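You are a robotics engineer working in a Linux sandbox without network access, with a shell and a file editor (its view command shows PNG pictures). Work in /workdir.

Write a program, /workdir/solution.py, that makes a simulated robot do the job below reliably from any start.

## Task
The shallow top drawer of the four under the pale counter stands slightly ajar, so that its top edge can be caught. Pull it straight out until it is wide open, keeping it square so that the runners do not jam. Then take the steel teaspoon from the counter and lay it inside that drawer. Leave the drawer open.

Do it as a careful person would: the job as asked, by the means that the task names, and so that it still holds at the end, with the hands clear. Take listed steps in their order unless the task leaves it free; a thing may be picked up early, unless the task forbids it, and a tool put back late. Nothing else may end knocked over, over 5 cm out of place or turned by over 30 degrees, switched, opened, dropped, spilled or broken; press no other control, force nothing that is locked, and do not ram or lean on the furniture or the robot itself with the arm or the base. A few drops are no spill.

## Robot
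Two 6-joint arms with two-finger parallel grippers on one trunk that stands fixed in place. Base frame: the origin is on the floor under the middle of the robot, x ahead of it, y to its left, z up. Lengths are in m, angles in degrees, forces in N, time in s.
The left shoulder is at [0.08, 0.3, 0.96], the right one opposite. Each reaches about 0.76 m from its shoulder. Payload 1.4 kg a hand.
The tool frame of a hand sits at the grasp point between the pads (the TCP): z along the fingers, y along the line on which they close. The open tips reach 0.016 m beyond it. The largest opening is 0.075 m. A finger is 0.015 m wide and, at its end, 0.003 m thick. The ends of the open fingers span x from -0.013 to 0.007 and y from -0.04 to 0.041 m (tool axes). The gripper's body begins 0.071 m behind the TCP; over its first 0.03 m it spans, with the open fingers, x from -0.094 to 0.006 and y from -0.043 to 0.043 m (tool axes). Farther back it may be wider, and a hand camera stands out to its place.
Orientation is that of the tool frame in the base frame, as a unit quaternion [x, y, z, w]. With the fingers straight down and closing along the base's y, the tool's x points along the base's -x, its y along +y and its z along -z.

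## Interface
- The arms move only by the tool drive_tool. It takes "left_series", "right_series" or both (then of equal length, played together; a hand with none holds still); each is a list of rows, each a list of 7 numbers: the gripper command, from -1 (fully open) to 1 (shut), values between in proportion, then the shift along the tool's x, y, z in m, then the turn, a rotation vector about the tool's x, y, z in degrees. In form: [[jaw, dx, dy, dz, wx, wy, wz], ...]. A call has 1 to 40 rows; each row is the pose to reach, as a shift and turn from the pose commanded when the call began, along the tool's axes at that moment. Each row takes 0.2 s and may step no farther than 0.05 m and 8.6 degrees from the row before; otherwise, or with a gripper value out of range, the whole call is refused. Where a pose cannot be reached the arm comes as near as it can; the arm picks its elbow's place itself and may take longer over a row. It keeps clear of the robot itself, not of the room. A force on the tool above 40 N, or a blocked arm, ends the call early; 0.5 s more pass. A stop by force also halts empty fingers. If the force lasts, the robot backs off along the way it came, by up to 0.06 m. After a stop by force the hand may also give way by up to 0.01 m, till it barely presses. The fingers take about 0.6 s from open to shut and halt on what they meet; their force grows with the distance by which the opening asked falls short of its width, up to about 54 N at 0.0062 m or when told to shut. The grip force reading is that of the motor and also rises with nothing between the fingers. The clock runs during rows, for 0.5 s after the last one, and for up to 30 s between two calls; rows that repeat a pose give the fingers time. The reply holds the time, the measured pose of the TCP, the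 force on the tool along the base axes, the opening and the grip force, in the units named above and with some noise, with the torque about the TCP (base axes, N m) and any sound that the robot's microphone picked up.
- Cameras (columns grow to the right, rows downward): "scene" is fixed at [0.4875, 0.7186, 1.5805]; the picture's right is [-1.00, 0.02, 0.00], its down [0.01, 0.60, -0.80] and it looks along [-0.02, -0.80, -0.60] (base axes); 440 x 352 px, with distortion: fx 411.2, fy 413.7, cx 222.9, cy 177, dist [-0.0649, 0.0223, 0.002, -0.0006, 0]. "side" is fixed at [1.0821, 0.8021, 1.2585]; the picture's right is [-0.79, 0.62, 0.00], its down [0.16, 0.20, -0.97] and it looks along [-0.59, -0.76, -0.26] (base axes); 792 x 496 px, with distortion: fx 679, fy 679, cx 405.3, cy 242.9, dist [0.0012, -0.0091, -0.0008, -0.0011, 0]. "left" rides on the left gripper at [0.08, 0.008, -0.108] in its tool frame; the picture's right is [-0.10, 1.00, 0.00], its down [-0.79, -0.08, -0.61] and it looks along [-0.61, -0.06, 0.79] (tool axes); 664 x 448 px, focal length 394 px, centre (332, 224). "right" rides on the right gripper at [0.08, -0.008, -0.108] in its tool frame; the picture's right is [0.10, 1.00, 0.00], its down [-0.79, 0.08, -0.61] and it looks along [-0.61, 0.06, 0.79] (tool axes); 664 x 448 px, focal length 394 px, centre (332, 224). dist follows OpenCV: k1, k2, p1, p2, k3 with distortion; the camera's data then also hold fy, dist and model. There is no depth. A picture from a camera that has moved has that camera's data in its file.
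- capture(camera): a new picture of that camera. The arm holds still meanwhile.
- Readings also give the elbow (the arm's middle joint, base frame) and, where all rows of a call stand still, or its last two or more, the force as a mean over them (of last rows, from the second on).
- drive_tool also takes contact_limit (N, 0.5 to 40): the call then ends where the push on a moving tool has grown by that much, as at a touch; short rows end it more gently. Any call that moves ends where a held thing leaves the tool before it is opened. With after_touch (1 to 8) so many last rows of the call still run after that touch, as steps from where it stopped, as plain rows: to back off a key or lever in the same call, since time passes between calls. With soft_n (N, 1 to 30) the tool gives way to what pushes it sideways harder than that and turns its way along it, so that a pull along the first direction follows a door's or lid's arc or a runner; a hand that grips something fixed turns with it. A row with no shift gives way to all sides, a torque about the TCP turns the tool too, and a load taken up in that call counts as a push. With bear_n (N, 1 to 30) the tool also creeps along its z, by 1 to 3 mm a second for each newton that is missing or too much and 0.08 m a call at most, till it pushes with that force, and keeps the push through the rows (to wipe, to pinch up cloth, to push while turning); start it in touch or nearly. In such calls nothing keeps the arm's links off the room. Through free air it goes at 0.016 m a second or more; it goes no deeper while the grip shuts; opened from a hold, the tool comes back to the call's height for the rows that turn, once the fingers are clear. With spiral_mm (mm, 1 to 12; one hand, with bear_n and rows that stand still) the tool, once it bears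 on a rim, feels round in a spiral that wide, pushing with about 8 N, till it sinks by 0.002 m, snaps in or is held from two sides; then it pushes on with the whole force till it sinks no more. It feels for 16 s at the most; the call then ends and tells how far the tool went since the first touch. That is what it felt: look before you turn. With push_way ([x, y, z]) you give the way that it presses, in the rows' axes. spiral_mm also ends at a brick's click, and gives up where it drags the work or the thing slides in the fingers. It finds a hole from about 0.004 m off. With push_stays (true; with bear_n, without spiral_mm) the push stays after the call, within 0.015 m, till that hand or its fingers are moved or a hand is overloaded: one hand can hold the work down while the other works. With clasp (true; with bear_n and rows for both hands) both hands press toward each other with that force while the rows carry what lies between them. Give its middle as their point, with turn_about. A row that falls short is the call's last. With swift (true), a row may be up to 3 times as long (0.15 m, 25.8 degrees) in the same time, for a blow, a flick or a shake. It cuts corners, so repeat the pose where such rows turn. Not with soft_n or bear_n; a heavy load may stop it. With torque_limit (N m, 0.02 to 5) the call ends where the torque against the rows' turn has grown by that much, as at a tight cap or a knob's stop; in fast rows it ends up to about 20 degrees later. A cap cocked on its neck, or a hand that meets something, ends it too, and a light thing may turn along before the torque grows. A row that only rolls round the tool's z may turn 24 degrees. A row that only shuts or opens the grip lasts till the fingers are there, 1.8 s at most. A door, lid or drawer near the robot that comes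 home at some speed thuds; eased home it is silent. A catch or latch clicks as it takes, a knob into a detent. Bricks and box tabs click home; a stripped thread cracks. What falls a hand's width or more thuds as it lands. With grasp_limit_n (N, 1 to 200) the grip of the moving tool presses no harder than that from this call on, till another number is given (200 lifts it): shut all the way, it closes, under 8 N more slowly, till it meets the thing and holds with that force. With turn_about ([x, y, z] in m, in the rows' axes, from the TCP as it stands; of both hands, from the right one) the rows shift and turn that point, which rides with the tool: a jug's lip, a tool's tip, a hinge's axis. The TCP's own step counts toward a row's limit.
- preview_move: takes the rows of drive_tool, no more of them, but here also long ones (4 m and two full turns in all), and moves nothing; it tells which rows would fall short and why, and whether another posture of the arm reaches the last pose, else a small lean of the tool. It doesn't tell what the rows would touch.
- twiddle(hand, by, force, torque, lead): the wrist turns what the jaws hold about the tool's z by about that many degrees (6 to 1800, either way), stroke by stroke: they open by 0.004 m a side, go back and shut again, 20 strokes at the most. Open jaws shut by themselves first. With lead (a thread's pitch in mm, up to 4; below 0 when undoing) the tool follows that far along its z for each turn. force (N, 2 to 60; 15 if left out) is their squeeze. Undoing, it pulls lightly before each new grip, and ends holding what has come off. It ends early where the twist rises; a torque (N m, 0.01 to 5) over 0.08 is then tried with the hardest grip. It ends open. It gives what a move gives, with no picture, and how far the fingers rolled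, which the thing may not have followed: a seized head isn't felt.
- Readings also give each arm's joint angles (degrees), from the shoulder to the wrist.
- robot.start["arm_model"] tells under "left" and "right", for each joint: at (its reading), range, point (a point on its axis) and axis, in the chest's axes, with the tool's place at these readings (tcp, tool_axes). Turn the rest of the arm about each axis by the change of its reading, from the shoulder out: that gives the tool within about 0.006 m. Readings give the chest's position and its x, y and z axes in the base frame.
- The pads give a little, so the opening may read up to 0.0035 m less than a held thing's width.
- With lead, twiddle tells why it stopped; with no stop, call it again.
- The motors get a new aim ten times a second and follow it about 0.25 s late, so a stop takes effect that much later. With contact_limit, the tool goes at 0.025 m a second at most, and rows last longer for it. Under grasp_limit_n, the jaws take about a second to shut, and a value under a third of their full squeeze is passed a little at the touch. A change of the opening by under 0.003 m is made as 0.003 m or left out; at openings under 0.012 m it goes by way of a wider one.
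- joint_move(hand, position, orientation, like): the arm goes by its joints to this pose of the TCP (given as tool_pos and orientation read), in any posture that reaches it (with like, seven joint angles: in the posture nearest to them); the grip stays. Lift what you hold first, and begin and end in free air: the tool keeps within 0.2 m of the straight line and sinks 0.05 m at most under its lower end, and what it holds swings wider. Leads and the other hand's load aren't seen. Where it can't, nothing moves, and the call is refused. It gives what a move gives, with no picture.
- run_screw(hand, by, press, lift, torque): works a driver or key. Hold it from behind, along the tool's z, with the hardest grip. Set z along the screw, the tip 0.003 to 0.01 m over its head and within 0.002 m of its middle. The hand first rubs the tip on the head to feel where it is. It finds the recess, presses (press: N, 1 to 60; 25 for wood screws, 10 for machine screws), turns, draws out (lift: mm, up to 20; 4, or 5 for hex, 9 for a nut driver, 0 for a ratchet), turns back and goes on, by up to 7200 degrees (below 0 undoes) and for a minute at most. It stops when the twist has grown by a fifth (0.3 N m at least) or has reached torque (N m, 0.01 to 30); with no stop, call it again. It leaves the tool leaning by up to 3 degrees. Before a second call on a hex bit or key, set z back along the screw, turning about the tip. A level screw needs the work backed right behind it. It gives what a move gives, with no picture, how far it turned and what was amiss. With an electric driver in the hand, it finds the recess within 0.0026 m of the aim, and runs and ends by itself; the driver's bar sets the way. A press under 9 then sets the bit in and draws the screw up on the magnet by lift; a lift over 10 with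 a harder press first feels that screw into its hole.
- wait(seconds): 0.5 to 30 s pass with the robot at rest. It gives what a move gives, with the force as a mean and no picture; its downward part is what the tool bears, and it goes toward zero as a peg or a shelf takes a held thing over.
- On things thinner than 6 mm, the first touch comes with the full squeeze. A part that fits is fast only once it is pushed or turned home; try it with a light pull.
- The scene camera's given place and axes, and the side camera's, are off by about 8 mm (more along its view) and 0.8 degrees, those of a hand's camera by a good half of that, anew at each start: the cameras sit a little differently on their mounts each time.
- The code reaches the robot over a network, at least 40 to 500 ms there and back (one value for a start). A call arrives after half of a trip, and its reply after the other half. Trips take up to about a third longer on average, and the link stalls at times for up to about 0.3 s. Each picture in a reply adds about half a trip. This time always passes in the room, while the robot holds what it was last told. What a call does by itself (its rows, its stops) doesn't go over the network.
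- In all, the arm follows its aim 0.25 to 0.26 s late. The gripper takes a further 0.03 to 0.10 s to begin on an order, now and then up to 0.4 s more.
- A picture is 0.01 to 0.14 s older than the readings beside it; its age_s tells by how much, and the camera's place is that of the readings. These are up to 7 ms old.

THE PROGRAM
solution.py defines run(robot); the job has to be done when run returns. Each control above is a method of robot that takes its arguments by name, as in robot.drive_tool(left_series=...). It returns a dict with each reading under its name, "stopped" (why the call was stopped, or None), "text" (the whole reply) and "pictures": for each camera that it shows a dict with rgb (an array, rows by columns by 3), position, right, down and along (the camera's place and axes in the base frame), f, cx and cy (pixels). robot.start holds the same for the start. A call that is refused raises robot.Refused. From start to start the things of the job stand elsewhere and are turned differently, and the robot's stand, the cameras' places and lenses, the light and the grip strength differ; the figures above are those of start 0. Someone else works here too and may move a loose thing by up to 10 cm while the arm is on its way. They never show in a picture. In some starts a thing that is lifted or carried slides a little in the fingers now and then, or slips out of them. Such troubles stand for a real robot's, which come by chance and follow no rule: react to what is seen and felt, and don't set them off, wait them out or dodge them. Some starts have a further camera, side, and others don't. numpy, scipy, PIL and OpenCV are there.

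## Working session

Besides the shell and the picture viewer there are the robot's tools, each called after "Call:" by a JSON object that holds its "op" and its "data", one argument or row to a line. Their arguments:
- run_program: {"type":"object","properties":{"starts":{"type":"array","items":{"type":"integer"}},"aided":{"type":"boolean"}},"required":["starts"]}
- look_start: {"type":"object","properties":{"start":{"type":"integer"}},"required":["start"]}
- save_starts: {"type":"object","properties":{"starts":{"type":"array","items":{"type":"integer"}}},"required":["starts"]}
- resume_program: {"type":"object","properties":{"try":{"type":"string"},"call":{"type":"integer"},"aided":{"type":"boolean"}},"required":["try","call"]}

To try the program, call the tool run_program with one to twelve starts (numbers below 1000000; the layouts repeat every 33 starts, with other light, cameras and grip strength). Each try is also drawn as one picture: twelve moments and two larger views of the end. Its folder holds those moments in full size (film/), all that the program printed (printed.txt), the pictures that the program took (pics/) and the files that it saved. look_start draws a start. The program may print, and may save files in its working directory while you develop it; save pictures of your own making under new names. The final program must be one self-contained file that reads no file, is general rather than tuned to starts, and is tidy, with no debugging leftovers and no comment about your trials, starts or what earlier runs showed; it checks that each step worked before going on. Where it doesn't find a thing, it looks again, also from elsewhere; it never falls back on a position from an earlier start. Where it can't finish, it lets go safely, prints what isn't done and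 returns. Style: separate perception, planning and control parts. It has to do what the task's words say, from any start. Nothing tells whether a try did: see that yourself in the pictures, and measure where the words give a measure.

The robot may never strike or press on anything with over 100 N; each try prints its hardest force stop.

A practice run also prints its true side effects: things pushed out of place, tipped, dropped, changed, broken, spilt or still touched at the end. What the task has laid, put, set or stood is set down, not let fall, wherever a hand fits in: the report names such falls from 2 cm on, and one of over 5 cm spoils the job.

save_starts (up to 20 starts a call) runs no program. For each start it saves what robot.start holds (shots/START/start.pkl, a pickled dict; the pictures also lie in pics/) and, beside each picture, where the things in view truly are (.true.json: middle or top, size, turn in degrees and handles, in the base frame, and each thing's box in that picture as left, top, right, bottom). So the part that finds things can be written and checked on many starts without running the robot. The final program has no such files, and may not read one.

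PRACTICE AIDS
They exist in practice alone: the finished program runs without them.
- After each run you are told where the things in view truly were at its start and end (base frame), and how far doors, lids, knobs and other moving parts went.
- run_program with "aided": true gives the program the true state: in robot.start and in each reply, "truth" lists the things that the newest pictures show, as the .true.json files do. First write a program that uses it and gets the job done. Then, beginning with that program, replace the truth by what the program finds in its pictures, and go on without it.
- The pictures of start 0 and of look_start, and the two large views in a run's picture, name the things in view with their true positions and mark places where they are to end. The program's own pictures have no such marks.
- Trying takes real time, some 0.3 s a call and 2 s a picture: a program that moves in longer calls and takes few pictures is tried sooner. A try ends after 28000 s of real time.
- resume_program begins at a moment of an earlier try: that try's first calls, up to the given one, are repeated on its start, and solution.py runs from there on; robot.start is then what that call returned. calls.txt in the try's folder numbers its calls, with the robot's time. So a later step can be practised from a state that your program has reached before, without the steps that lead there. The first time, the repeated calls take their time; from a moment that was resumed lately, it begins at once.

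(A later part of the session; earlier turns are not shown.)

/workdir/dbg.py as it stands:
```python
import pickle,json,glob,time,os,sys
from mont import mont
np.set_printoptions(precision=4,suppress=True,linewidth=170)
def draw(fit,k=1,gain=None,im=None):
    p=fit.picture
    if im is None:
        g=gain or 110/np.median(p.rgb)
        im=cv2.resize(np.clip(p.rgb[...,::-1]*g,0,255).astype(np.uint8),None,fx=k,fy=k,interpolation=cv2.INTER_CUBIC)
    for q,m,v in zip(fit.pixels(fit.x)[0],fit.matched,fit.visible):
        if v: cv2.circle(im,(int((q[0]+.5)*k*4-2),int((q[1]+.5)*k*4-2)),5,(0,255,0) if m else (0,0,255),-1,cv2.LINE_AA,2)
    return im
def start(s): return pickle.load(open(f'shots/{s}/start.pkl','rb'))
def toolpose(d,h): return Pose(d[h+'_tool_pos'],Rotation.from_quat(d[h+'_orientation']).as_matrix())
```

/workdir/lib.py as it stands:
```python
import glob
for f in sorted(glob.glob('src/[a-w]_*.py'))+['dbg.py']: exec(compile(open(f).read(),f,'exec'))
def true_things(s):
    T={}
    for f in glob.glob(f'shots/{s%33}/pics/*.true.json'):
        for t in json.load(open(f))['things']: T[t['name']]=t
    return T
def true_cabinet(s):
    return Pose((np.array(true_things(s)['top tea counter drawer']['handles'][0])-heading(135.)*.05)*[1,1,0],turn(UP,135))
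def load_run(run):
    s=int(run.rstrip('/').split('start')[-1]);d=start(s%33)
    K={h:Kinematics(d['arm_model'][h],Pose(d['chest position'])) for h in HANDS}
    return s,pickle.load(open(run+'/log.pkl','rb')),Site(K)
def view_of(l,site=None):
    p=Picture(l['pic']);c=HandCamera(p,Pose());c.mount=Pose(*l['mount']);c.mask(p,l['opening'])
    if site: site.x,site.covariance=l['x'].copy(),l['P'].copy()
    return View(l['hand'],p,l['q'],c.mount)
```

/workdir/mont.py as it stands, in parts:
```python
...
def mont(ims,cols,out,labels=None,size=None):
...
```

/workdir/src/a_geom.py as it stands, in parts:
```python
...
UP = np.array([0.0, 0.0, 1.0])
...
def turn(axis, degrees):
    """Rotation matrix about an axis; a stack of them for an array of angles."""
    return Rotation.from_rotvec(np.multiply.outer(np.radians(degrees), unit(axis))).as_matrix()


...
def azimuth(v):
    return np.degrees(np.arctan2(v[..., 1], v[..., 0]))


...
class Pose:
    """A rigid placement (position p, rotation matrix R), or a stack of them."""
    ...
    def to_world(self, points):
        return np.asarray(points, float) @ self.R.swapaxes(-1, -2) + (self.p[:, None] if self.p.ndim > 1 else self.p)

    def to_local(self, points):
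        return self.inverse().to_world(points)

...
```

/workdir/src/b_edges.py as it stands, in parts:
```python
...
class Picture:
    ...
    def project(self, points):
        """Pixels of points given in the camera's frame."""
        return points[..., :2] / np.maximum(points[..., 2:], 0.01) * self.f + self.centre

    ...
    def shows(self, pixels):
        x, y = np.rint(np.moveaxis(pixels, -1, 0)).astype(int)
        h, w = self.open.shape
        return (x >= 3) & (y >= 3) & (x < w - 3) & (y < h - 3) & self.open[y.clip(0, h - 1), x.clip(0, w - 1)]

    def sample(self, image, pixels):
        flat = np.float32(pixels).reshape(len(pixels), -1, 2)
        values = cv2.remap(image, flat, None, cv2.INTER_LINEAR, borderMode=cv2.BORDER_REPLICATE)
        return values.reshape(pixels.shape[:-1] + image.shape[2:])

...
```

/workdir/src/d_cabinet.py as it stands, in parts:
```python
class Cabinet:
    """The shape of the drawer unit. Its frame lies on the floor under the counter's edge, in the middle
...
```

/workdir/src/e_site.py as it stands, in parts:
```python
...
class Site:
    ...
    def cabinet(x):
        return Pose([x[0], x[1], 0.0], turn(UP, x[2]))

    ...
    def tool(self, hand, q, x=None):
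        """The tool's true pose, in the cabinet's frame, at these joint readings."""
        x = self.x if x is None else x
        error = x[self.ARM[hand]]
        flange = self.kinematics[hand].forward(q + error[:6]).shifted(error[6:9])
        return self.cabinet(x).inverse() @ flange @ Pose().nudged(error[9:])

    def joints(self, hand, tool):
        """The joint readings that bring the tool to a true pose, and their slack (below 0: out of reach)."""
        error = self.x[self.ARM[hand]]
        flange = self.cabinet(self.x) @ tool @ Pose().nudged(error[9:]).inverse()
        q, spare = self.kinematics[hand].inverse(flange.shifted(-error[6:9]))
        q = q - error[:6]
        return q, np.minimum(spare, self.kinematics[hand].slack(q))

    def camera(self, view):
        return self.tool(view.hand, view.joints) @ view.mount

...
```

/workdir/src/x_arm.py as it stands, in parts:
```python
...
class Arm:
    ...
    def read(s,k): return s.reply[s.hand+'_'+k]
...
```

Call:
{"op": "run_program", "data": {
  "starts": [45,56,64,39,49,47],
  "aided": true
}}

```text
start 45: the program crashed; ended at 126 s after 65 calls; force stops 4, the hardest at 64 N; side effects: none; picture: runs/008_start45/film.png
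truly, at the start (base frame, m): top tea counter drawer middle [0.78, -0.161, 0.787], slid to 0.05 (shut 0.0, open 0.475); teaspoon middle [0.536, -0.263, 0.917], turned 40.0 degrees; kitchen timer middle [0.255, -0.566, 0.927], turned -135.0 degrees; dial middle [0.255, -0.566, 0.958], turned to 0.0 degrees (shut 0.0, open 355.0); electric cooking pot heat dial middle [0.49, -0.575, 0.962], turned to 210.0 degrees (shut 210.0, open 0.0); left tea counter cupboard door middle [0.314, -0.418, 0.515], turned to 0.0 degrees (shut 0.0, open 94.0); mug middle [0.685, -0.359, 0.957], turned -115.0 degrees
truly, at the end (base frame, m): top tea counter drawer middle [0.512, 0.107, 0.787], slid to 0.4294 (shut 0.0, open 0.475); teaspoon middle [0.536, -0.263, 0.917], turned 40.0 degrees; top tea counter drawer inside top [0.559, 0.06, 0.768], turned -135.0 degrees; dial middle [0.255, -0.566, 0.958], turned to 0.0 degrees (shut 0.0, open 355.0); kitchen timer middle [0.255, -0.566, 0.927], turned -135.0 degrees; electric cooking pot heat dial middle [0.49, -0.575, 0.962], turned to 210.0 degrees (shut 210.0, open 0.0); electric cooking pot lid middle [0.582, -0.667, 1.125], turned -135.0 degrees; electric cooking pot middle [0.582, -0.667, 1.005], turned -135.0 degrees; mug middle [0.685, -0.359, 0.957], turned -115.0 degrees
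truly, parts that move: top tea counter drawer slides from 0 (shut) to 475 (open) mm: 50 at the start, 50 to 430.8 on the way, 429.4 at the end; dial turns from 0 (shut) to 355 (open) degrees: 0 at the start, 0 to 0 on the way, 0 at the end; electric cooking pot heat dial turns from 210 (shut) to 0 (open) degrees: 210 at the start, 210 to 210 on the way, 210 at the end; left tea counter cupboard door turns from 0 (shut) to 94 (open) degrees: 0 at the start, 0 to 0 on the way, 0 at the end; second tea counter drawer slides from 0 (shut) to 475 (open) mm: 0 at the start, 0 to 0 on the way, 0 at the end; kettle switch turns from 0 (shut) to 14 (open) degrees: 0 at the start, 0 to 0 on the way, 0 at the end; third tea counter drawer slides from 0 (shut) to 475 (open) mm: 0 at the start, 0 to 0 on the way, 0 at the end
 at [0.4769 0.0018 0.8222] q [-40.  25. 143.  10.  26.  14.] F [1.2, -2.1, -3.3] op 0.0461 0.1  {'stops so far': '4, the hardest at 64 N'}
  look 16 pull innov [-0.3  0.6  0. ] [-0.  -0.1 -0.1] share 0.85 80 open 0.4322
  l t 125.6 n 13 at [ 0.5545 -0.1003  1.0845] q [-27.  -4.  87.  71.  89.  -1.] F [1.6, 1.4, 0.9] op 0.0461 0.0  {'stops so far': '4, the hardest at 64 N'}
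                                                                                                                                                                                                                                                                                                                                                                                                                                                                                                                                                                                                                                                                                                                                                                                                                                                                                                                                                                                                                                                                                                                                                                                                                                                                                                                                                                                                                                                                                                                                                            

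Traceback (most recent call last):
  File "solution.py", line 1040, in run
    job.find_cabinet();TAG[0]='cal';job.calibrate_arms();TAG[0]='pull';job.open_drawer()
                                                                       ~~~~~~~~~~~~~~~^^
  File "solution.py", line 963, in open_drawer
    raise Stuck("the drawer did not come wide open")
<run_path>.Stuck: the drawer did not come wide open

start 56: the program ran to its end; ended at 102 s after 63 calls; force stops 1, the hardest at 40 N; side effects: counter u1 drawer4 is still touched; picture: runs/008_start56/film.png
truly, at the start (base frame, m): top tea counter drawer middle [0.78, -0.161, 0.787], slid to 0.05 (shut 0.0, open 0.475); teaspoon middle [0.543, -0.197, 0.917], turned -40.0 degrees; kitchen timer middle [0.255, -0.566, 0.927], turned -135.0 degrees; dial middle [0.255, -0.566, 0.958], turned to 0.0 degrees (shut 0.0, open 355.0); electric cooking pot heat dial middle [0.49, -0.575, 0.962], turned to 210.0 degrees (shut 210.0, open 0.0); left tea counter cupboard door middle [0.314, -0.418, 0.515], turned to 0.0 degrees (shut 0.0, open 94.0); mug middle [0.7, -0.262, 0.957], turned -115.0 degrees
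truly, at the end (base frame, m): top tea counter drawer middle [0.511, 0.108, 0.787], slid to 0.4307 (shut 0.0, open 0.475); teaspoon middle [0.438, -0.037, 0.775], turned -42.0 degrees; top tea counter drawer inside top [0.558, 0.061, 0.768], turned -135.0 degrees; dial middle [0.255, -0.566, 0.958], turned to 0.0 degrees (shut 0.0, open 355.0); kitchen timer middle [0.255, -0.566, 0.927], turned -135.0 degrees; electric cooking pot heat dial middle [0.49, -0.575, 0.962], turned to 210.0 degrees (shut 210.0, open 0.0); electric cooking pot lid middle [0.582, -0.667, 1.125], turned -135.0 degrees; electric cooking pot middle [0.582, -0.667, 1.005], turned -135.0 degrees; mug middle [0.7, -0.262, 0.957], turned -115.0 degrees
truly, parts that move: top tea counter drawer slides from 0 (shut) to 475 (open) mm: 50 at the start, 50 to 430.8 on the way, 430.7 at the end; dial turns from 0 (shut) to 355 (open) degrees: 0 at the start, 0 to 0 on the way, 0 at the end; electric cooking pot heat dial turns from 210 (shut) to 0 (open) degrees: 210 at the start, 210 to 210 on the way, 210 at the end; left tea counter cupboard door turns from 0 (shut) to 94 (open) degrees: 0 at the start, 0 to 0 on the way, 0 at the end; second tea counter drawer slides from 0 (shut) to 475 (open) mm: 0 at the start, 0 to 0 on the way, 0 at the end; kettle switch turns from 0 (shut) to 14 (open) degrees: 0 at the start, 0 to 0 on the way, 0 at the end; third tea counter drawer slides from 0 (shut) to 475 (open) mm: 0 at the start, 0 to 0 on the way, 0 at the end
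 q [ 40.  42.  81.  46. 112.  63.] F [-4.6, -3.5, -2.5] op 0.03 0.1  {'stops so far': '1, the hardest at 40 N'}
  look 18 none
laid [0.135 0.154 0.775] -177.0 13 [0.764, 0.785]
  r t 97.7 n 11 at [0.1554 0.2392 0.9725] q [36. 21. 79. 67. 91.  2.] F [-0.9, -0.3, -3.7] op 0.03 0.2  {'stops so far': '1, the hardest at 40 N'}
  look 19 laid innov [-0.1 -3.2  1.9] [0.1 0.1 0.1] share 0.88 50 open 0.4385
  r t 102.0 n 14 at [-0.0701  0.5028  1.0775] q [-26.  -2.  85.  72.  89.  -1.] F [3.7, 0.1, 2.0] op 0.03 0.0  {'stops so far': '1, the hardest at 40 N'}
                                                                                                                                                                                                                                                                                                                                                                                                                                                                                                                                                                                                                                                                                                                                                                                                                                                                                                                                                                                                                                                                                                                                                                                                                                                                                                                                                                                                                                                                                                                                                            
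opening 0.4391 0.4308
spoon [-0.053  0.193  0.91 ] -175.0 r 0.498 [-163.   28.] 12.0
gripped 0.0022 [-0.053  0.193  0.921] -172.0 89 [0.901, 0.941]
lifted 0.0019 [-0.041  0.197  0.951] -172.0 88 [0.933, 0.97]
place [   0.14     0.15     0.77  -159.885   25.       0.   ]
carried True 0.0019 [0.133 0.143 0.834] -169.0 86 [0.815, 0.853]
down 0.0019 [0.137 0.148 0.78 ] -168.0 88 [0.762, 0.797]
laid [0.135 0.154 0.775] -177.0 13 [0.764, 0.785]

start 64: the program ran to its end; ended at 141 s after 71 calls; force stops 0; side effects: none; picture: runs/008_start64/film.png
truly, at the start (base frame, m): top tea counter drawer middle [0.922, -0.161, 0.787], slid to 0.05 (shut 0.0, open 0.475); teaspoon middle [0.651, -0.211, 0.917], turned -146.0 degrees; kitchen timer middle [0.396, -0.566, 0.927], turned -135.0 degrees; dial middle [0.396, -0.566, 0.958], turned to 0.0 degrees (shut 0.0, open 355.0); electric cooking pot heat dial middle [0.631, -0.575, 0.962], turned to 210.0 degrees (shut 210.0, open 0.0); left tea counter cupboard door middle [0.455, -0.418, 0.515], turned to 0.0 degrees (shut 0.0, open 94.0); mug middle [0.82, -0.283, 0.957], turned -115.0 degrees
truly, at the end (base frame, m): top tea counter drawer middle [0.621, 0.139, 0.787], slid to 0.4749 (shut 0.0, open 0.475); teaspoon middle [0.597, -0.029, 0.775], turned 179.0 degrees; top tea counter drawer inside top [0.668, 0.093, 0.768], turned -135.0 degrees; dial middle [0.396, -0.566, 0.958], turned to 0.0 degrees (shut 0.0, open 355.0); kitchen timer middle [0.396, -0.566, 0.927], turned -135.0 degrees; electric cooking pot heat dial middle [0.631, -0.575, 0.962], turned to 210.0 degrees (shut 210.0, open 0.0)
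truly, parts that move: top tea counter drawer slides from 0 (shut) to 475 (open) mm: 50 at the start, 49.7 to 475 on the way, 474.9 at the end; dial turns from 0 (shut) to 355 (open) degrees: 0 at the start, 0 to 0 on the way, 0 at the end; electric cooking pot heat dial turns from 210 (shut) to 0 (open) degrees: 210 at the start, 210 to 210 on the way, 210 at the end; left tea counter cupboard door turns from 0 (shut) to 94 (open) degrees: 0 at the start, 0 to 0 on the way, 0 at the end; second tea counter drawer slides from 0 (shut) to 475 (open) mm: 0 at the start, 0 to 0 on the way, 0 at the end; kettle switch turns from 0 (shut) to 14 (open) degrees: 0 at the start, 0 to 0 on the way, 0 at the end; third tea counter drawer slides from 0 (shut) to 475 (open) mm: 0 at the start, 0 to 0 on the way, 0 at the end
 [-1.5, -1.5, 4.6] op 0.0297 0.1  
  r t 128.5 n 4 at [0.1514 0.152  0.8068] q [ 35.  66.  47.  40. 123.  40.] F [-2.5, -1.1, -3.0] op 0.0297 0.1  
  look 19 none
laid [0.128 0.136 0.775] 44.0 18 [0.763, 0.786]
  r t 135.3 n 22 at [0.1737 0.2448 0.9736] q [28. 46. 42. 73. 90. -2.] F [-10.2, -6.0, -4.3] op 0.0297 0.0  
  look 20 laid innov [-1.  -2.8  0.4] [0.1 0.3 0.1] share 0.66 43 open 0.4807
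  r t 140.6 n 15 at [0.0311 0.6034 1.0817] q [-24.  -2.  85.  72.  91.   0.] F [2.8, -0.7, 2.2] op 0.0297 0.0  
                                                                                                                                                                                                                                                                                                                                                                                                                                                                                                                                                                                                                                                                                                                                                                                                                                                                                                                                                                                                                                                                                                                                                                                                                                                                                                                                                                                                                                                                                                                                                            
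opening 0.4804 0.475
spoon [-0.038  0.227  0.91 ] 79.0 r 0.604 [-107.   40.] 6.0
spoon [-0.088  0.18   0.91 ] 78.0 r 0.671 [-138.   52.] 36.0
gripped 0.0018 [-0.088  0.176  0.922] 52.0 90 [0.9, 0.943]
lifted 0.0018 [-0.079  0.191  0.956] 52.0 90 [0.934, 0.979]
place [   0.14     0.135    0.77  -152.589   45.       0.   ]
carried True 0.0018 [0.133 0.13  0.835] 38.0 89 [0.806, 0.864]
down 0.0018 [0.134 0.128 0.786] 37.0 89 [0.757, 0.814]
laid [0.128 0.136 0.775] 44.0 18 [0.763, 0.786]

start 39: the program ran to its end; ended at 76 s after 37 calls; force stops 0; side effects: none; picture: runs/008_start39/film.png
truly, at the start (base frame, m): top tea counter drawer middle [0.851, -0.232, 0.787], slid to 0.05 (shut 0.0, open 0.475); teaspoon middle [0.695, -0.18, 0.917], turned 135.0 degrees; kitchen timer middle [0.325, -0.636, 0.927], turned -135.0 degrees; dial middle [0.325, -0.636, 0.958], turned to 0.0 degrees (shut 0.0, open 355.0); electric cooking pot heat dial middle [0.561, -0.645, 0.962], turned to 210.0 degrees (shut 210.0, open 0.0); mug middle [0.783, -0.32, 0.957], turned -115.0 degrees; left tea counter cupboard door middle [0.385, -0.489, 0.515], turned to 0.0 degrees (shut 0.0, open 94.0)
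truly, at the end (base frame, m): top tea counter drawer middle [0.561, 0.058, 0.787], slid to 0.4603 (shut 0.0, open 0.475); teaspoon middle [0.762, -0.159, 0.917], turned 136.0 degrees; top tea counter drawer inside top [0.608, 0.012, 0.768], turned -135.0 degrees; mug middle [0.783, -0.32, 0.957], turned -115.0 degrees; mug middle [0.854, -0.179, 0.957], turned -155.0 degrees; kettle switch middle [0.994, -0.241, 0.948], turned to 0.0 degrees (shut 0.0, open 14.0); second tea counter drawer middle [0.886, -0.267, 0.641], slid to 0.0 (shut 0.0, open 0.475)
truly, parts that move: top tea counter drawer slides from 0 (shut) to 475 (open) mm: 50 at the start, 50 to 460.3 on the way, 460.3 at the end; dial turns from 0 (shut) to 355 (open) degrees: 0 at the start, 0 to 0 on the way, 0 at the end; electric cooking pot heat dial turns from 210 (shut) to 0 (open) degrees: 210 at the start, 210 to 210 on the way, 210 at the end; left tea counter cupboard door turns from 0 (shut) to 94 (open) degrees: 0 at the start, 0 to 0 on the way, 0 at the end; second tea counter drawer slides from 0 (shut) to 475 (open) mm: 0 at the start, 0 to 0 on the way, 0 at the end; kettle switch turns from 0 (shut) to 14 (open) degrees: 0 at the start, 0 to 0 on the way, 0 at the end; third tea counter drawer slides from 0 (shut) to 475 (open) mm: 0 at the start, 0 to 0 on the way, 0 at the end
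re 0.91 137 open 0.0503
  look 5 pull innov [-2.9 -1.5 -3.1] [ 0.1 -0.8 -0.2] share 0.95 87 open 0.0503
  look 6 pull innov [ 0.1 -0.8 -1.2] [-0.  -0.2 -0. ] share 0.96 70 open 0.0502
  look 7 pull innov [-0.4  1.3  2.6] [0.1 0.1 0. ] share 0.69 33 open 0.4671
opening 0.4671 0.4603
  look 8 over innov [-6.5 -1.2  5.6] [-0.6 -0.  -0.1] share 0.92 37 open 0.4671
  look 9 none
  look 10 over innov [-1.   0.7  0.9] [-0.1  0.5 -0.1] share 0.87 61 open 0.4671
spoon [-0.048  0.074  0.91 ] 0.0 r 0.648 [-144.   52.] 36.0
  r t 72.2 n 1 at [0.0339 0.2844 1.0875] q [ 4. 25. 52. 75. 90. -1.] F [-2.0, -1.0, -1.0] op 0.0501 0.1  
  r t 74.5 n 8 at [0.0004 0.107  0.9896] q [ 17.  42.  58.  32. 111.  15.] F [0.1, 0.2, 2.8] op 0.0501 0.0  
  look 11 hover innov [-0.8  0.6 -1. ] [ 0.1  0.1 -0.1] share 0.85 40 open 0.4671
spoon [-0.08   0.011  0.91 ] 1.0 r 0.718 None None
                                                                                                                                                                                                                                                                                                                                                                                                                                                                                                                                                                                                                                                                                                                                                                                                                                                                                                                                                                                                                                                                                                                                                                                                                                                                                                                                                                                                                                                                                                                                                            
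opening 0.4671 0.4603
spoon [-0.048  0.074  0.91 ] 0.0 r 0.648 [-144.   52.] 36.0
spoon [-0.08   0.011  0.91 ] 1.0 r 0.718 None None

start 49: the program ran to its end; ended at 141 s after 84 calls; force stops 0; side effects: none; picture: runs/008_start49/film.png
truly, at the start (base frame, m): top tea counter drawer middle [0.816, -0.196, 0.787], slid to 0.05 (shut 0.0, open 0.475); teaspoon middle [0.614, -0.203, 0.917], turned -69.0 degrees; kitchen timer middle [0.29, -0.601, 0.927], turned -135.0 degrees; dial middle [0.29, -0.601, 0.958], turned to 0.0 degrees (shut 0.0, open 355.0); electric cooking pot heat dial middle [0.525, -0.61, 0.962], turned to 210.0 degrees (shut 210.0, open 0.0); left tea counter cupboard door middle [0.349, -0.454, 0.515], turned to 0.0 degrees (shut 0.0, open 94.0)
truly, at the end (base frame, m): top tea counter drawer middle [0.526, 0.093, 0.787], slid to 0.4599 (shut 0.0, open 0.475); teaspoon middle [0.54, -0.006, 0.776], turned 119.0 degrees; top tea counter drawer inside top [0.573, 0.047, 0.768], turned -135.0 degrees; mug middle [0.81, -0.223, 0.957], turned -115.0 degrees; mug middle [0.88, -0.081, 0.957], turned -155.0 degrees; kettle switch middle [0.959, -0.206, 0.948], turned to 0.0 degrees (shut 0.0, open 14.0)
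truly, parts that move: top tea counter drawer slides from 0 (shut) to 475 (open) mm: 50 at the start, 50 to 460 on the way, 459.9 at the end; dial turns from 0 (shut) to 355 (open) degrees: 0 at the start, 0 to 0 on the way, 0 at the end; electric cooking pot heat dial turns from 210 (shut) to 0 (open) degrees: 210 at the start, 210 to 210 on the way, 210 at the end; left tea counter cupboard door turns from 0 (shut) to 94 (open) degrees: 0 at the start, 0 to 0 on the way, 0 at the end; second tea counter drawer slides from 0 (shut) to 475 (open) mm: 0 at the start, 0 to 0 on the way, 0 at the end; kettle switch turns from 0 (shut) to 14 (open) degrees: 0 at the start, 0 to 0 on the way, 0 at the end; third tea counter drawer slides from 0 (shut) to 475 (open) mm: 0 at the start, 0 to 0 on the way, 0 at the end
92] q [33. 45. 44. 76. 91.  2.] F [-0.6, 1.8, -4.1] op 0.0301 0.1  
  look 25 laid innov [-1.  -1.8 -1.5] [-0. -0.  0.] share 0.81 47 open 0.4622
  l t 140.9 n 16 at [ 0.5889 -0.0924  1.08  ] q [-25.  -3.  85.  73.  90.   0.] F [4.8, 0.9, 3.2] op 0.0301 0.0  
                                                                                                                                                                                                                                                                                                                                                                                                                                                                                                                                                                                                                                                                                                                                                                                                                                                                                                                                                                                                                                                                                                                                                                                                                                                                                                                                                                    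                                                                                                                                                                                        
opening 0.4623 0.46
spoon [-0.057  0.148  0.91 ] 156.0 r 0.563 [-175.   38.] 29.0
gripped 0.0022 [-0.055  0.156  0.92 ] 176.0 89 [0.9, 0.941]
lifted 0.0022 [-0.042  0.163  0.951] 176.0 90 [0.933, 0.97]
place [   0.14     0.15     0.77  -165.059   35.       0.   ]
carried False 0.0 [0.062 0.098 0.776] -38.0 176 [0.764, 0.787]
spoon [0.062 0.098 0.77 ] -38.0 r 0.549 [-197.   38.] 21.0
gripped 0.0042 [0.058 0.098 0.774] -19.0 151 [0.757, 0.791]
lifted 0.0042 [0.073 0.095 0.803] -20.0 150 [0.784, 0.823]
place [   0.14     0.06     0.77  -196.604   35.       0.   ]
carried True 0.0042 [0.138 0.059 0.811] -20.0 149 [0.789, 0.833]
down 0.0042 [0.134 0.059 0.774] -20.0 148 [0.753, 0.794]
laid [0.135 0.061 0.776] -16.0 176 [0.764, 0.787]

start 47: the program ran to its end; ended at 108 s after 63 calls; force stops 0; side effects: none; picture: runs/008_start47/film.png
truly, at the start (base frame, m): top tea counter drawer middle [0.816, -0.126, 0.787], slid to 0.05 (shut 0.0, open 0.475); teaspoon middle [0.625, -0.182, 0.917], turned 134.0 degrees; kitchen timer middle [0.29, -0.53, 0.927], turned -135.0 degrees; dial middle [0.29, -0.53, 0.958], turned to 0.0 degrees (shut 0.0, open 355.0); electric cooking pot heat dial middle [0.525, -0.539, 0.962], turned to 210.0 degrees (shut 210.0, open 0.0); left tea counter cupboard door middle [0.349, -0.383, 0.515], turned to 0.0 degrees (shut 0.0, open 94.0)
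truly, at the end (base frame, m): top tea counter drawer middle [0.526, 0.164, 0.787], slid to 0.4595 (shut 0.0, open 0.475); teaspoon middle [0.502, 0.032, 0.775], turned 124.0 degrees; top tea counter drawer inside top [0.573, 0.117, 0.768], turned -135.0 degrees; dial middle [0.29, -0.53, 0.958], turned to 0.0 degrees (shut 0.0, open 355.0); kitchen timer middle [0.29, -0.53, 0.927], turned -135.0 degrees; electric cooking pot heat dial middle [0.525, -0.539, 0.962], turned to 210.0 degrees (shut 210.0, open 0.0); electric cooking pot lid middle [0.617, -0.631, 1.125], turned -135.0 degrees; electric cooking pot middle [0.617, -0.631, 1.005], turned -135.0 degrees
truly, parts that move: top tea counter drawer slides from 0 (shut) to 475 (open) mm: 50 at the start, 50 to 459.5 on the way, 459.5 at the end; dial turns from 0 (shut) to 355 (open) degrees: 0 at the start, 0 to 0 on the way, 0 at the end; electric cooking pot heat dial turns from 210 (shut) to 0 (open) degrees: 210 at the start, 210 to 210 on the way, 210 at the end; left tea counter cupboard door turns from 0 (shut) to 94 (open) degrees: 0 at the start, 0 to 0 on the way, 0 at the end; second tea counter drawer slides from 0 (shut) to 475 (open) mm: 0 at the start, 0 to 0 on the way, 0 at the end; kettle switch turns from 0 (shut) to 14 (open) degrees: 0 at the start, 0 to 0 on the way, 0 at the end; third tea counter drawer slides from 0 (shut) to 475 (open) mm: 0 at the start, 0 to 0 on the way, 0 at the end
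 0.1019 0.7862] q [ 43.  66.  48.  48. 123.  66.] F [-1.2, -0.4, 2.6] op 0.0301 0.0  
  r t 99.7 n 4 at [0.1466 0.1216 0.8215] q [ 43.  66.  40.  62. 122.  66.] F [-3.8, -4.6, -1.3] op 0.0301 0.1  
  look 18 none
laid [0.139 0.11  0.775] -11.0 13 [0.764, 0.785]
  r t 103.5 n 11 at [0.1551 0.202  0.9688] q [37. 45. 43. 79. 91.  4.] F [-6.8, -4.8, -4.2] op 0.0301 0.1  
  look 19 laid innov [-1.8  0.1  0.6] [ 0.2  0.1 -0. ] share 0.83 30 open 0.4654
  r t 108.3 n 17 at [-0.0716  0.5535  1.0791] q [-25.  -2.  85.  73.  90.  -0.] F [3.9, -1.2, 3.7] op 0.0301 0.0  
                                                                                                                                                                                                                                                                                                                                                                                                                                                                                                                                                                                                                                                                                                                                                                                                                                                                                                                                                                                                                                                                                                                                                                                                                                                                                                                                                                                                                                                                                                                                                            
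opening 0.4649 0.4595
spoon [-0.099  0.175  0.91 ] -1.0 r 0.582 [-158.   40.] 23.0
gripped 0.0022 [-0.098  0.171  0.921] 12.0 90 [0.901, 0.941]
lifted 0.0022 [-0.085  0.176  0.952] 12.0 89 [0.931, 0.973]
place [   0.14     0.105    0.77  -158.341   35.       0.   ]
carried True 0.0022 [0.141 0.096 0.83 ] 12.0 90 [0.806, 0.854]
down 0.0022 [0.136 0.095 0.781] 12.0 89 [0.757, 0.805]
laid [0.139 0.11  0.775] -11.0 13 [0.764, 0.785]
```

```bash
cd /workdir; grep -B3 -A3 "carried False" runs/008_start49/printed.txt | head -9 | cut -c1-400; echo; grep -v "^ *$" runs/008_start64/printed.txt | sed -n 1,12p | cut -c1-200; echo;  grep -v "^ *$" runs/008_start56/printed.txt | sed -n 5,12p | cut -c1-420; python - <<'E'
exec(open('lib.py').read())
for run in sorted(glob.glob('runs/00[78]*')):
    s,L,site=load_run(run);C=true_cabinet(s)
    out=[]
    for l in (L[6],L[-1]):
        E=site.cabinet(l['x']);pt=[.4,.292,0];out+=[((E.to_world(pt)-C.to_world(pt))*1e3).round(1)[:2],round(l['x'][2],1)]
    print(s,*out,'corner at .4308',C.to_world([.4308+Cabinet.FACE,.292,0]).round(4), 'op0',L[6]['x'][3].round(4))
    for l in L:
        for t in l['truth']:
            if 'inside' in t['name']: I=t
print(I,site.kinematics['right'].base)
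E
```

```text
place [   0.14     0.15     0.77  -165.059   35.       0.   ]
  r t 95.4 n 16 at [0.059  0.155  0.9531] q [ 27.  37.  62.  58. 119.  59.] F [-1.5, -1.5, -0.7] op 0.0 43.3 stopped in row 6 (right hand): the held thing left the tool; the commanded pose is now the measured one {'stopped in row 6 (right hand)': 'the held thing left the tool; the commanded pose is now the measured one'}
  look 16 held innov [-1.1 -1.8  1.6] [-0.1  0.1  0.1] share 0.6 25 open 0.4623
carried False 0.0 [0.062 0.098 0.776] -38.0 176 [0.764, 0.787]
  r t 98.0 n 3 at [0.059  0.1541 1.0081] q [ 27.  40.  46.  72. 119.  59.] F [-9.1, -6.1, -5.9] op 0.0 43.5  
spoon [0.062 0.098 0.77 ] -38.0 r 0.549 [-197.   38.] 21.0
  l t 99.0 n 1 at [ 0.5892 -0.0958  1.0763] q [-26.  -3.  86.  72.  89.  -0.] F [0.3, -0.1, 1.3] op 0.05 0.1  
--
gripped 0.0022 [-0.055  0.156  0.92 ] 176.0 89 [0.9, 0.941]

  look 1 cal innov [-0.1 -2.   1.7] [0.1 0.1 0.2] share 0.97 232 open 0.0498
  look 2 cal innov [-0.2 -1.1 -1.2] [ 0.1 -0.3  0.1] share 0.9 173 open 0.0497
  look 3 cal innov [-3.   2.9 -0.3] [-0.8 -0.8 -2.4] share 0.89 176 open 0.0497
  look 4 cal innov [ 1.2 -0.5 -0.1] [ 0.1 -0.2  0.1] share 0.94 144 open 0.0497
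  look 5 pull innov [ 0.4 -0.5 -3.1] [ 0.  -0.3 -0.5] share 0.88 80 open 0.0498
  look 6 pull innov [-1.8  2.3 -1.2] [-0.  -0.1 -0.3] share 0.69 58 open 0.0497
  look 7 pull innov [-0.1  1.3  4.3] [-0.   0.1  0.1] share 0.77 41 open 0.4804
opening 0.4804 0.475
  look 8 over innov [-2.3  1.1  4.8] [-0.8  0.1 -0.4] share 0.63 54 open 0.4803
  look 9 over innov [-1.3 -0.2  0.6] [-0.1  0.  -0.1] share 0.92 45 open 0.4803
  look 10 over innov [-0.7  0.1 -0.3] [ 0.1 -0.  -0.1] share 0.57 41 open 0.4803
spoon [-0.038  0.227  0.91 ] 79.0 r 0.604 [-107.   40.] 6.0

  look 5 pull innov [-4.1 -1.3 -2.5] [ 0.5 -0.7 -0. ] share 0.91 87 open 0.0504
  look 6 pull innov [ 0.1  0.1 -0.2] [ 0.1 -0.1 -0. ] share 0.94 81 open 0.0504
  l t 53.9 n 35 at [ 0.4325 -0.0045  0.8014] q [-31.  30. 153. -32.  29.  30.] F [0.3, -1.4, -0.4] op 0.0111 54.1 stopped in row 35 (left hand): the force on the tool passed its limit at 40 N (the readings are from after the stop); the commanded pose is now the measured one {'stops so far': '1, the hardest at 40 N', 'stopped in row 35 (left hand)': 'the force on the tool passed its limit at 40 N (the readings are fro
  l t 54.8 n 1 at [ 0.4328 -0.0044  0.8014] q [-31.  30. 153. -31.  29.  30.] F [0.5, -0.4, 0.2] op 0.0462 0.0  {'stops so far': '1, the hardest at 40 N'}
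  l t 56.0 n 4 at [ 0.4586 -0.0013  0.8105] q [-37.  26. 151. -15.  27.  18.] F [1.0, -1.6, -3.7] op 0.0462 0.1  {'left hand out of reach, approached as far as the arm can': "row 3 (row 3: the arm would meet the robot's body; short by 0.009 m and 0.0 degrees)", 'stops so far': '1, the hardest at 40 N'}
  look 7 pull innov [ 0.4 -1.6  0.8] [ 0.1 -0.  -0. ] share 0.72 36 open 0.4391
  l t 60.0 n 13 at [ 0.5426 -0.0991  1.0769] q [-26.  -4.  87.  71.  89.  -0.] F [-3.0, -1.4, -4.5] op 0.0462 0.1  {'stops so far': '1, the hardest at 40 N'}
opening 0.4391 0.4308
0 [4.5 1.5] 134.4 [ 4.  -1.7] 134.9 corner at .4308 [0.2646 0.0125 0.    ] op0 0.0497
21 [3.7 0.4] 134.6 [ 4.4 -0.1] 135.0 corner at .4308 [0.2646 0.0825 0.    ] op0 0.0503
24 [ 3.6 -2.6] 134.9 [ 2.9 -1.6] 135.1 corner at .4308 [0.3006 0.1185 0.    ] op0 0.0502
30 [2.6 0.2] 134.6 [ 3.3 -1.5] 135.0 corner at .4308 [0.3006 0.0475 0.    ] op0 0.0499
39 [ 3.3 -2.1] 134.8 [ 3.2 -0.7] 134.8 corner at .4308 [ 0.2296 -0.0235  0.    ] op0 0.0502
45 [ 5.4 -3.1] 135.4 [ 6.  -1.9] 135.3 corner at .4308 [0.1586 0.0475 0.    ] op0 0.0502
47 [ 3.3 -0.2] 134.5 [ 4.7 -0.4] 134.8 corner at .4308 [0.1946 0.0825 0.    ] op0 0.0501
49 [4.3 1.4] 134.7 [2.3 2.5] 134.2 corner at .4308 [0.1946 0.0125 0.    ] op0 0.05
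56 [ 3.2 -0. ] 134.8 [ 2.6 -0.9] 135.0 corner at .4308 [0.1586 0.0475 0.    ] op0 0.0504
64 [ 4.5 -1.7] 134.8 [ 5.8 -1.6] 135.1 corner at .4308 [0.3006 0.0475 0.    ] op0 0.0497
{'name': 'top tea counter drawer inside', 'top': [0.668, 0.093, 0.768], 'size': [0.494, 0.486], 'yaw': -135.0} [ 0.06   -0.3002  0.9192]
```

View /workdir/runs/008_start56/film.png

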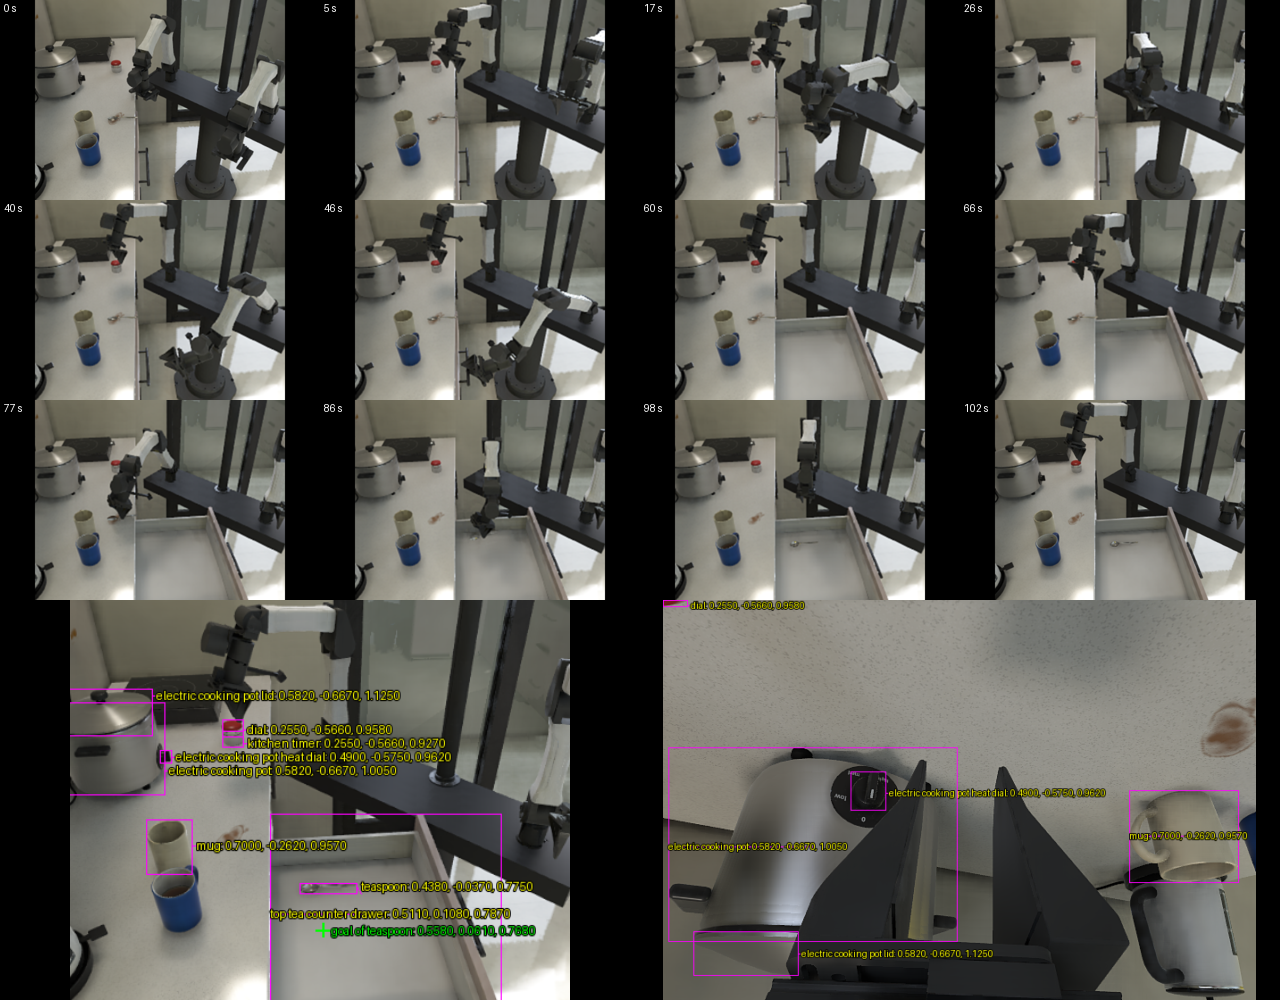

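```bash
cd /workdir; sed -n 20,34p runs/008_start64/calls.txt | cut -c1-330; python - <<'E'
exec(open('lib.py').read())
ims=[]
for run in ('runs/008_start64','runs/008_start39','runs/008_start49'):
    s,L,site=load_run(run)
    for i in (6,7):
        v=view_of(L[i],site);print(s,i,site.tool(v.hand,v.joints).p,v.joints.round(),site.tool(v.hand,v.joints).R[:,2]);ims.append(L[i]['pic']['rgb'][...,::-1])
mont(ims[::2]+ims[1::2],3,'v/a.png')
E
```

```text
20 50.7 s drive_tool
21 51.8 s drive_tool
22 52.3 s capture
23 55.2 s drive_tool
24 56.3 s drive_tool
25 57.7 s drive_tool
26 59.0 s drive_tool
27 66.9 s drive_tool
28 68.2 s drive_tool
29 69.9 s drive_tool
30 70.4 s capture
31 74.9 s drive_tool
32 76.7 s drive_tool
33 77.1 s capture
34 80.1 s drive_tool
64 6 [0.0783 0.0201 0.817 ] [ 22.  75.  59. -23.  99.  82.] [-0.7988 -0.5003 -0.334 ]
64 7 [0.5051 0.0257 0.839 ] [-22.  30. 159. -72.  58.  65.] [-0.7892 -0.4922 -0.3673]
39 6 [ 0.0854 -0.0001  0.8199] [ 21.  71.  67. -29.  67.  85.] [-0.9433  0.0065 -0.332 ]
39 7 [0.5086 0.003  0.8189] [-26.  32. 155. -49.  28.  48.] [-0.9331 -0.0006 -0.3595]
49 6 [ 0.0828 -0.0029  0.8211] [ 18.  62.  81. -27.  60.  78.] [-0.9023  0.0905 -0.4214]
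49 7 [0.5055 0.0074 0.8194] [-36.  26. 146.   0.  27.  10.] [-0.8945  0.0873 -0.4385]
```

View /workdir/v/a.png

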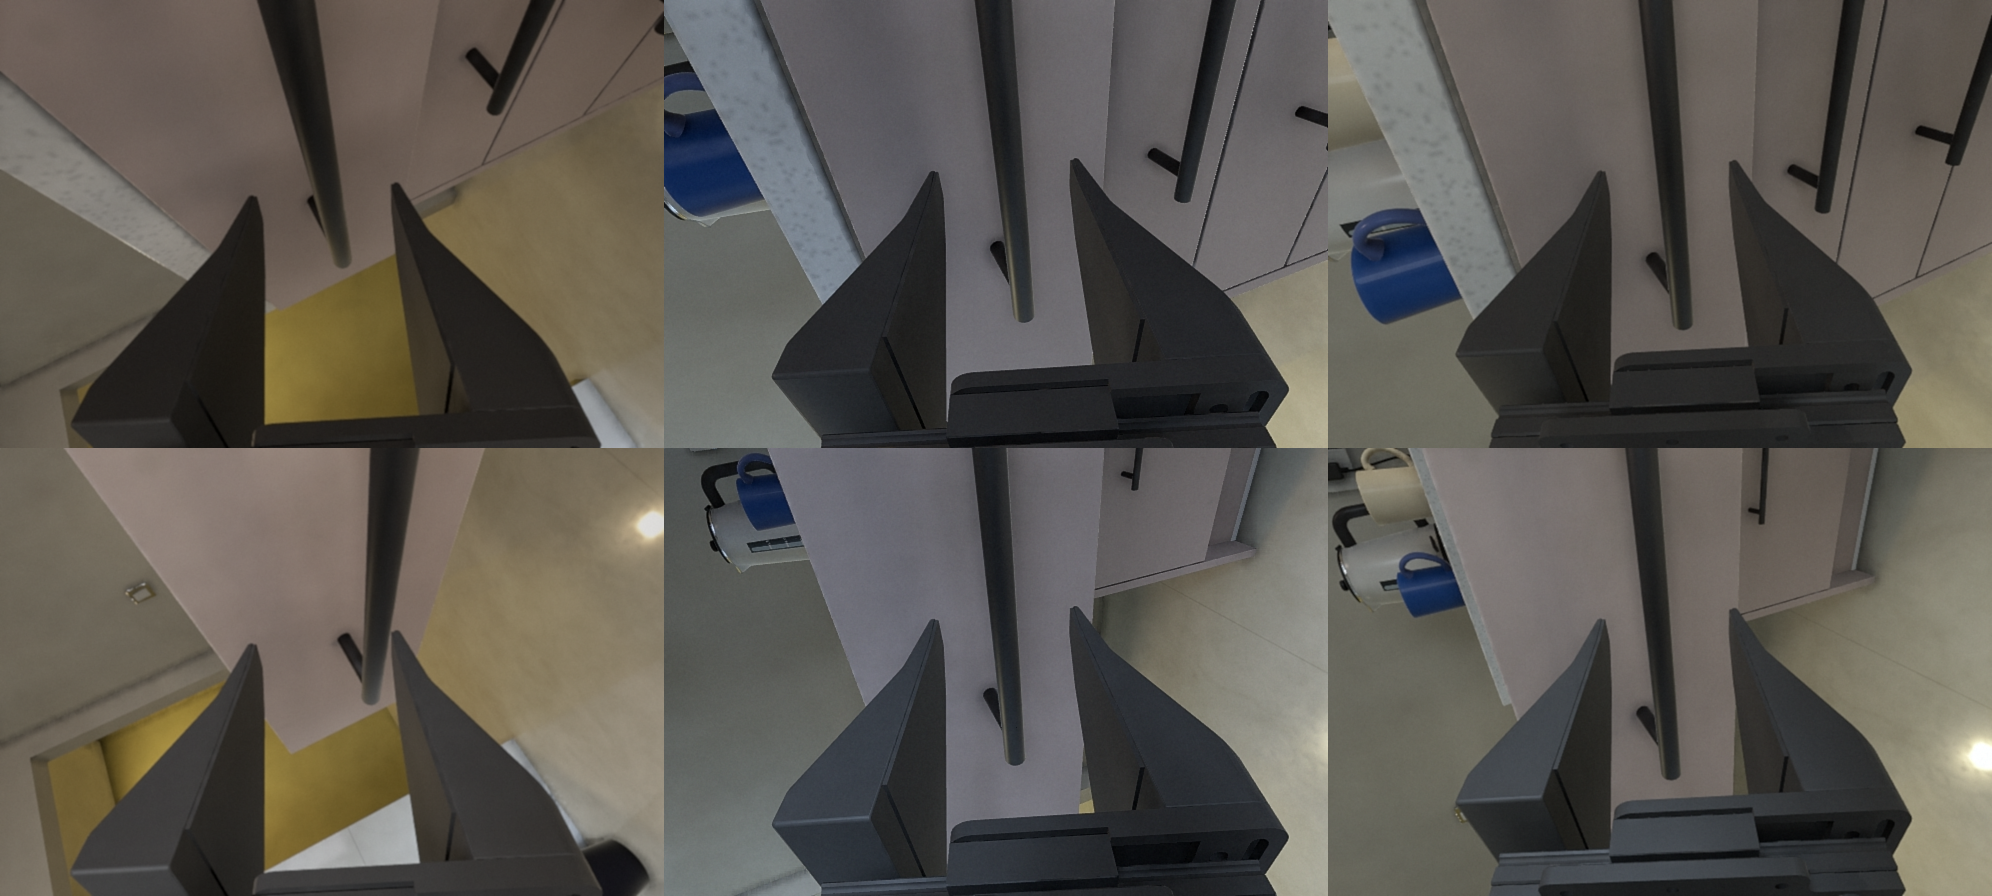

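```bash
cd /workdir; cat >> lib.py <<'E'
def spoon_views(pattern,tags=('over','hover','above','laid')):
    out=[]
    for run in sorted(glob.glob(pattern)):
        s,L,site=load_run(run);C=true_cabinet(s);last=None
        for i,l in enumerate(L):
            t=[t for t in l['truth'] if t['name']=='teaspoon']
            if t: last=t[0]
            if l['tag'] in tags:
                v=view_of(l,site);cam=site.camera(v)
                sp=None
                if last:
                    c=C.to_local(last['centre']);sp=Pose([c[0],c[1],.91 if c[2]>.88 else Cabinet.FLOOR],turn(UP,last['yaw']-135))
                out.append(dict(run=run,s=s,i=i,tag=l['tag'],view=v,cam=cam,spoon=sp,listed=bool(t),tilt=last and last['tilt'],opening=site.opening,truth=l['truth'],C=C))
    return out
E
cat > t18.py <<'E'
exec(open('lib.py').read())
V=spoon_views('runs/00[678]*');ims=[];lab=[]
for d in V:
    if not d['listed']: continue
    sp,cam,p=d['spoon'],d['cam'],d['view'].picture
    e=sp.to_local(cam.p);el=np.degrees(np.arcsin(e[2]/np.linalg.norm(e)))
    X,Y=np.meshgrid(np.arange(-.085,.085,.00035),np.arange(.03,-.03,-.00035))
    px=p.project(cam.to_local(sp.to_world(np.stack([X,Y,0*X+.008],-1).reshape(-1,3)))).reshape(X.shape+(2,))
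    if p.shows(px).mean()<.9: continue
    im=p.sample(p.rgb,px);ims.append((el,np.clip(im[...,::-1]*140/np.median(im),0,255).astype(np.uint8),f"{d['s']}.{d['i']} el{el:.0f} az{azimuth(e):.0f} d{np.linalg.norm(e):.2f} t{d['tilt']}"))
ims.sort(key=lambda a:-a[0]);print(len(V),len(ims));ims=ims[:24]+ims[-8:]
mont([a[1] for a in ims],4,'v/a.png',[a[2] for a in ims])
E
python t18.py
```

```text
71 40
```

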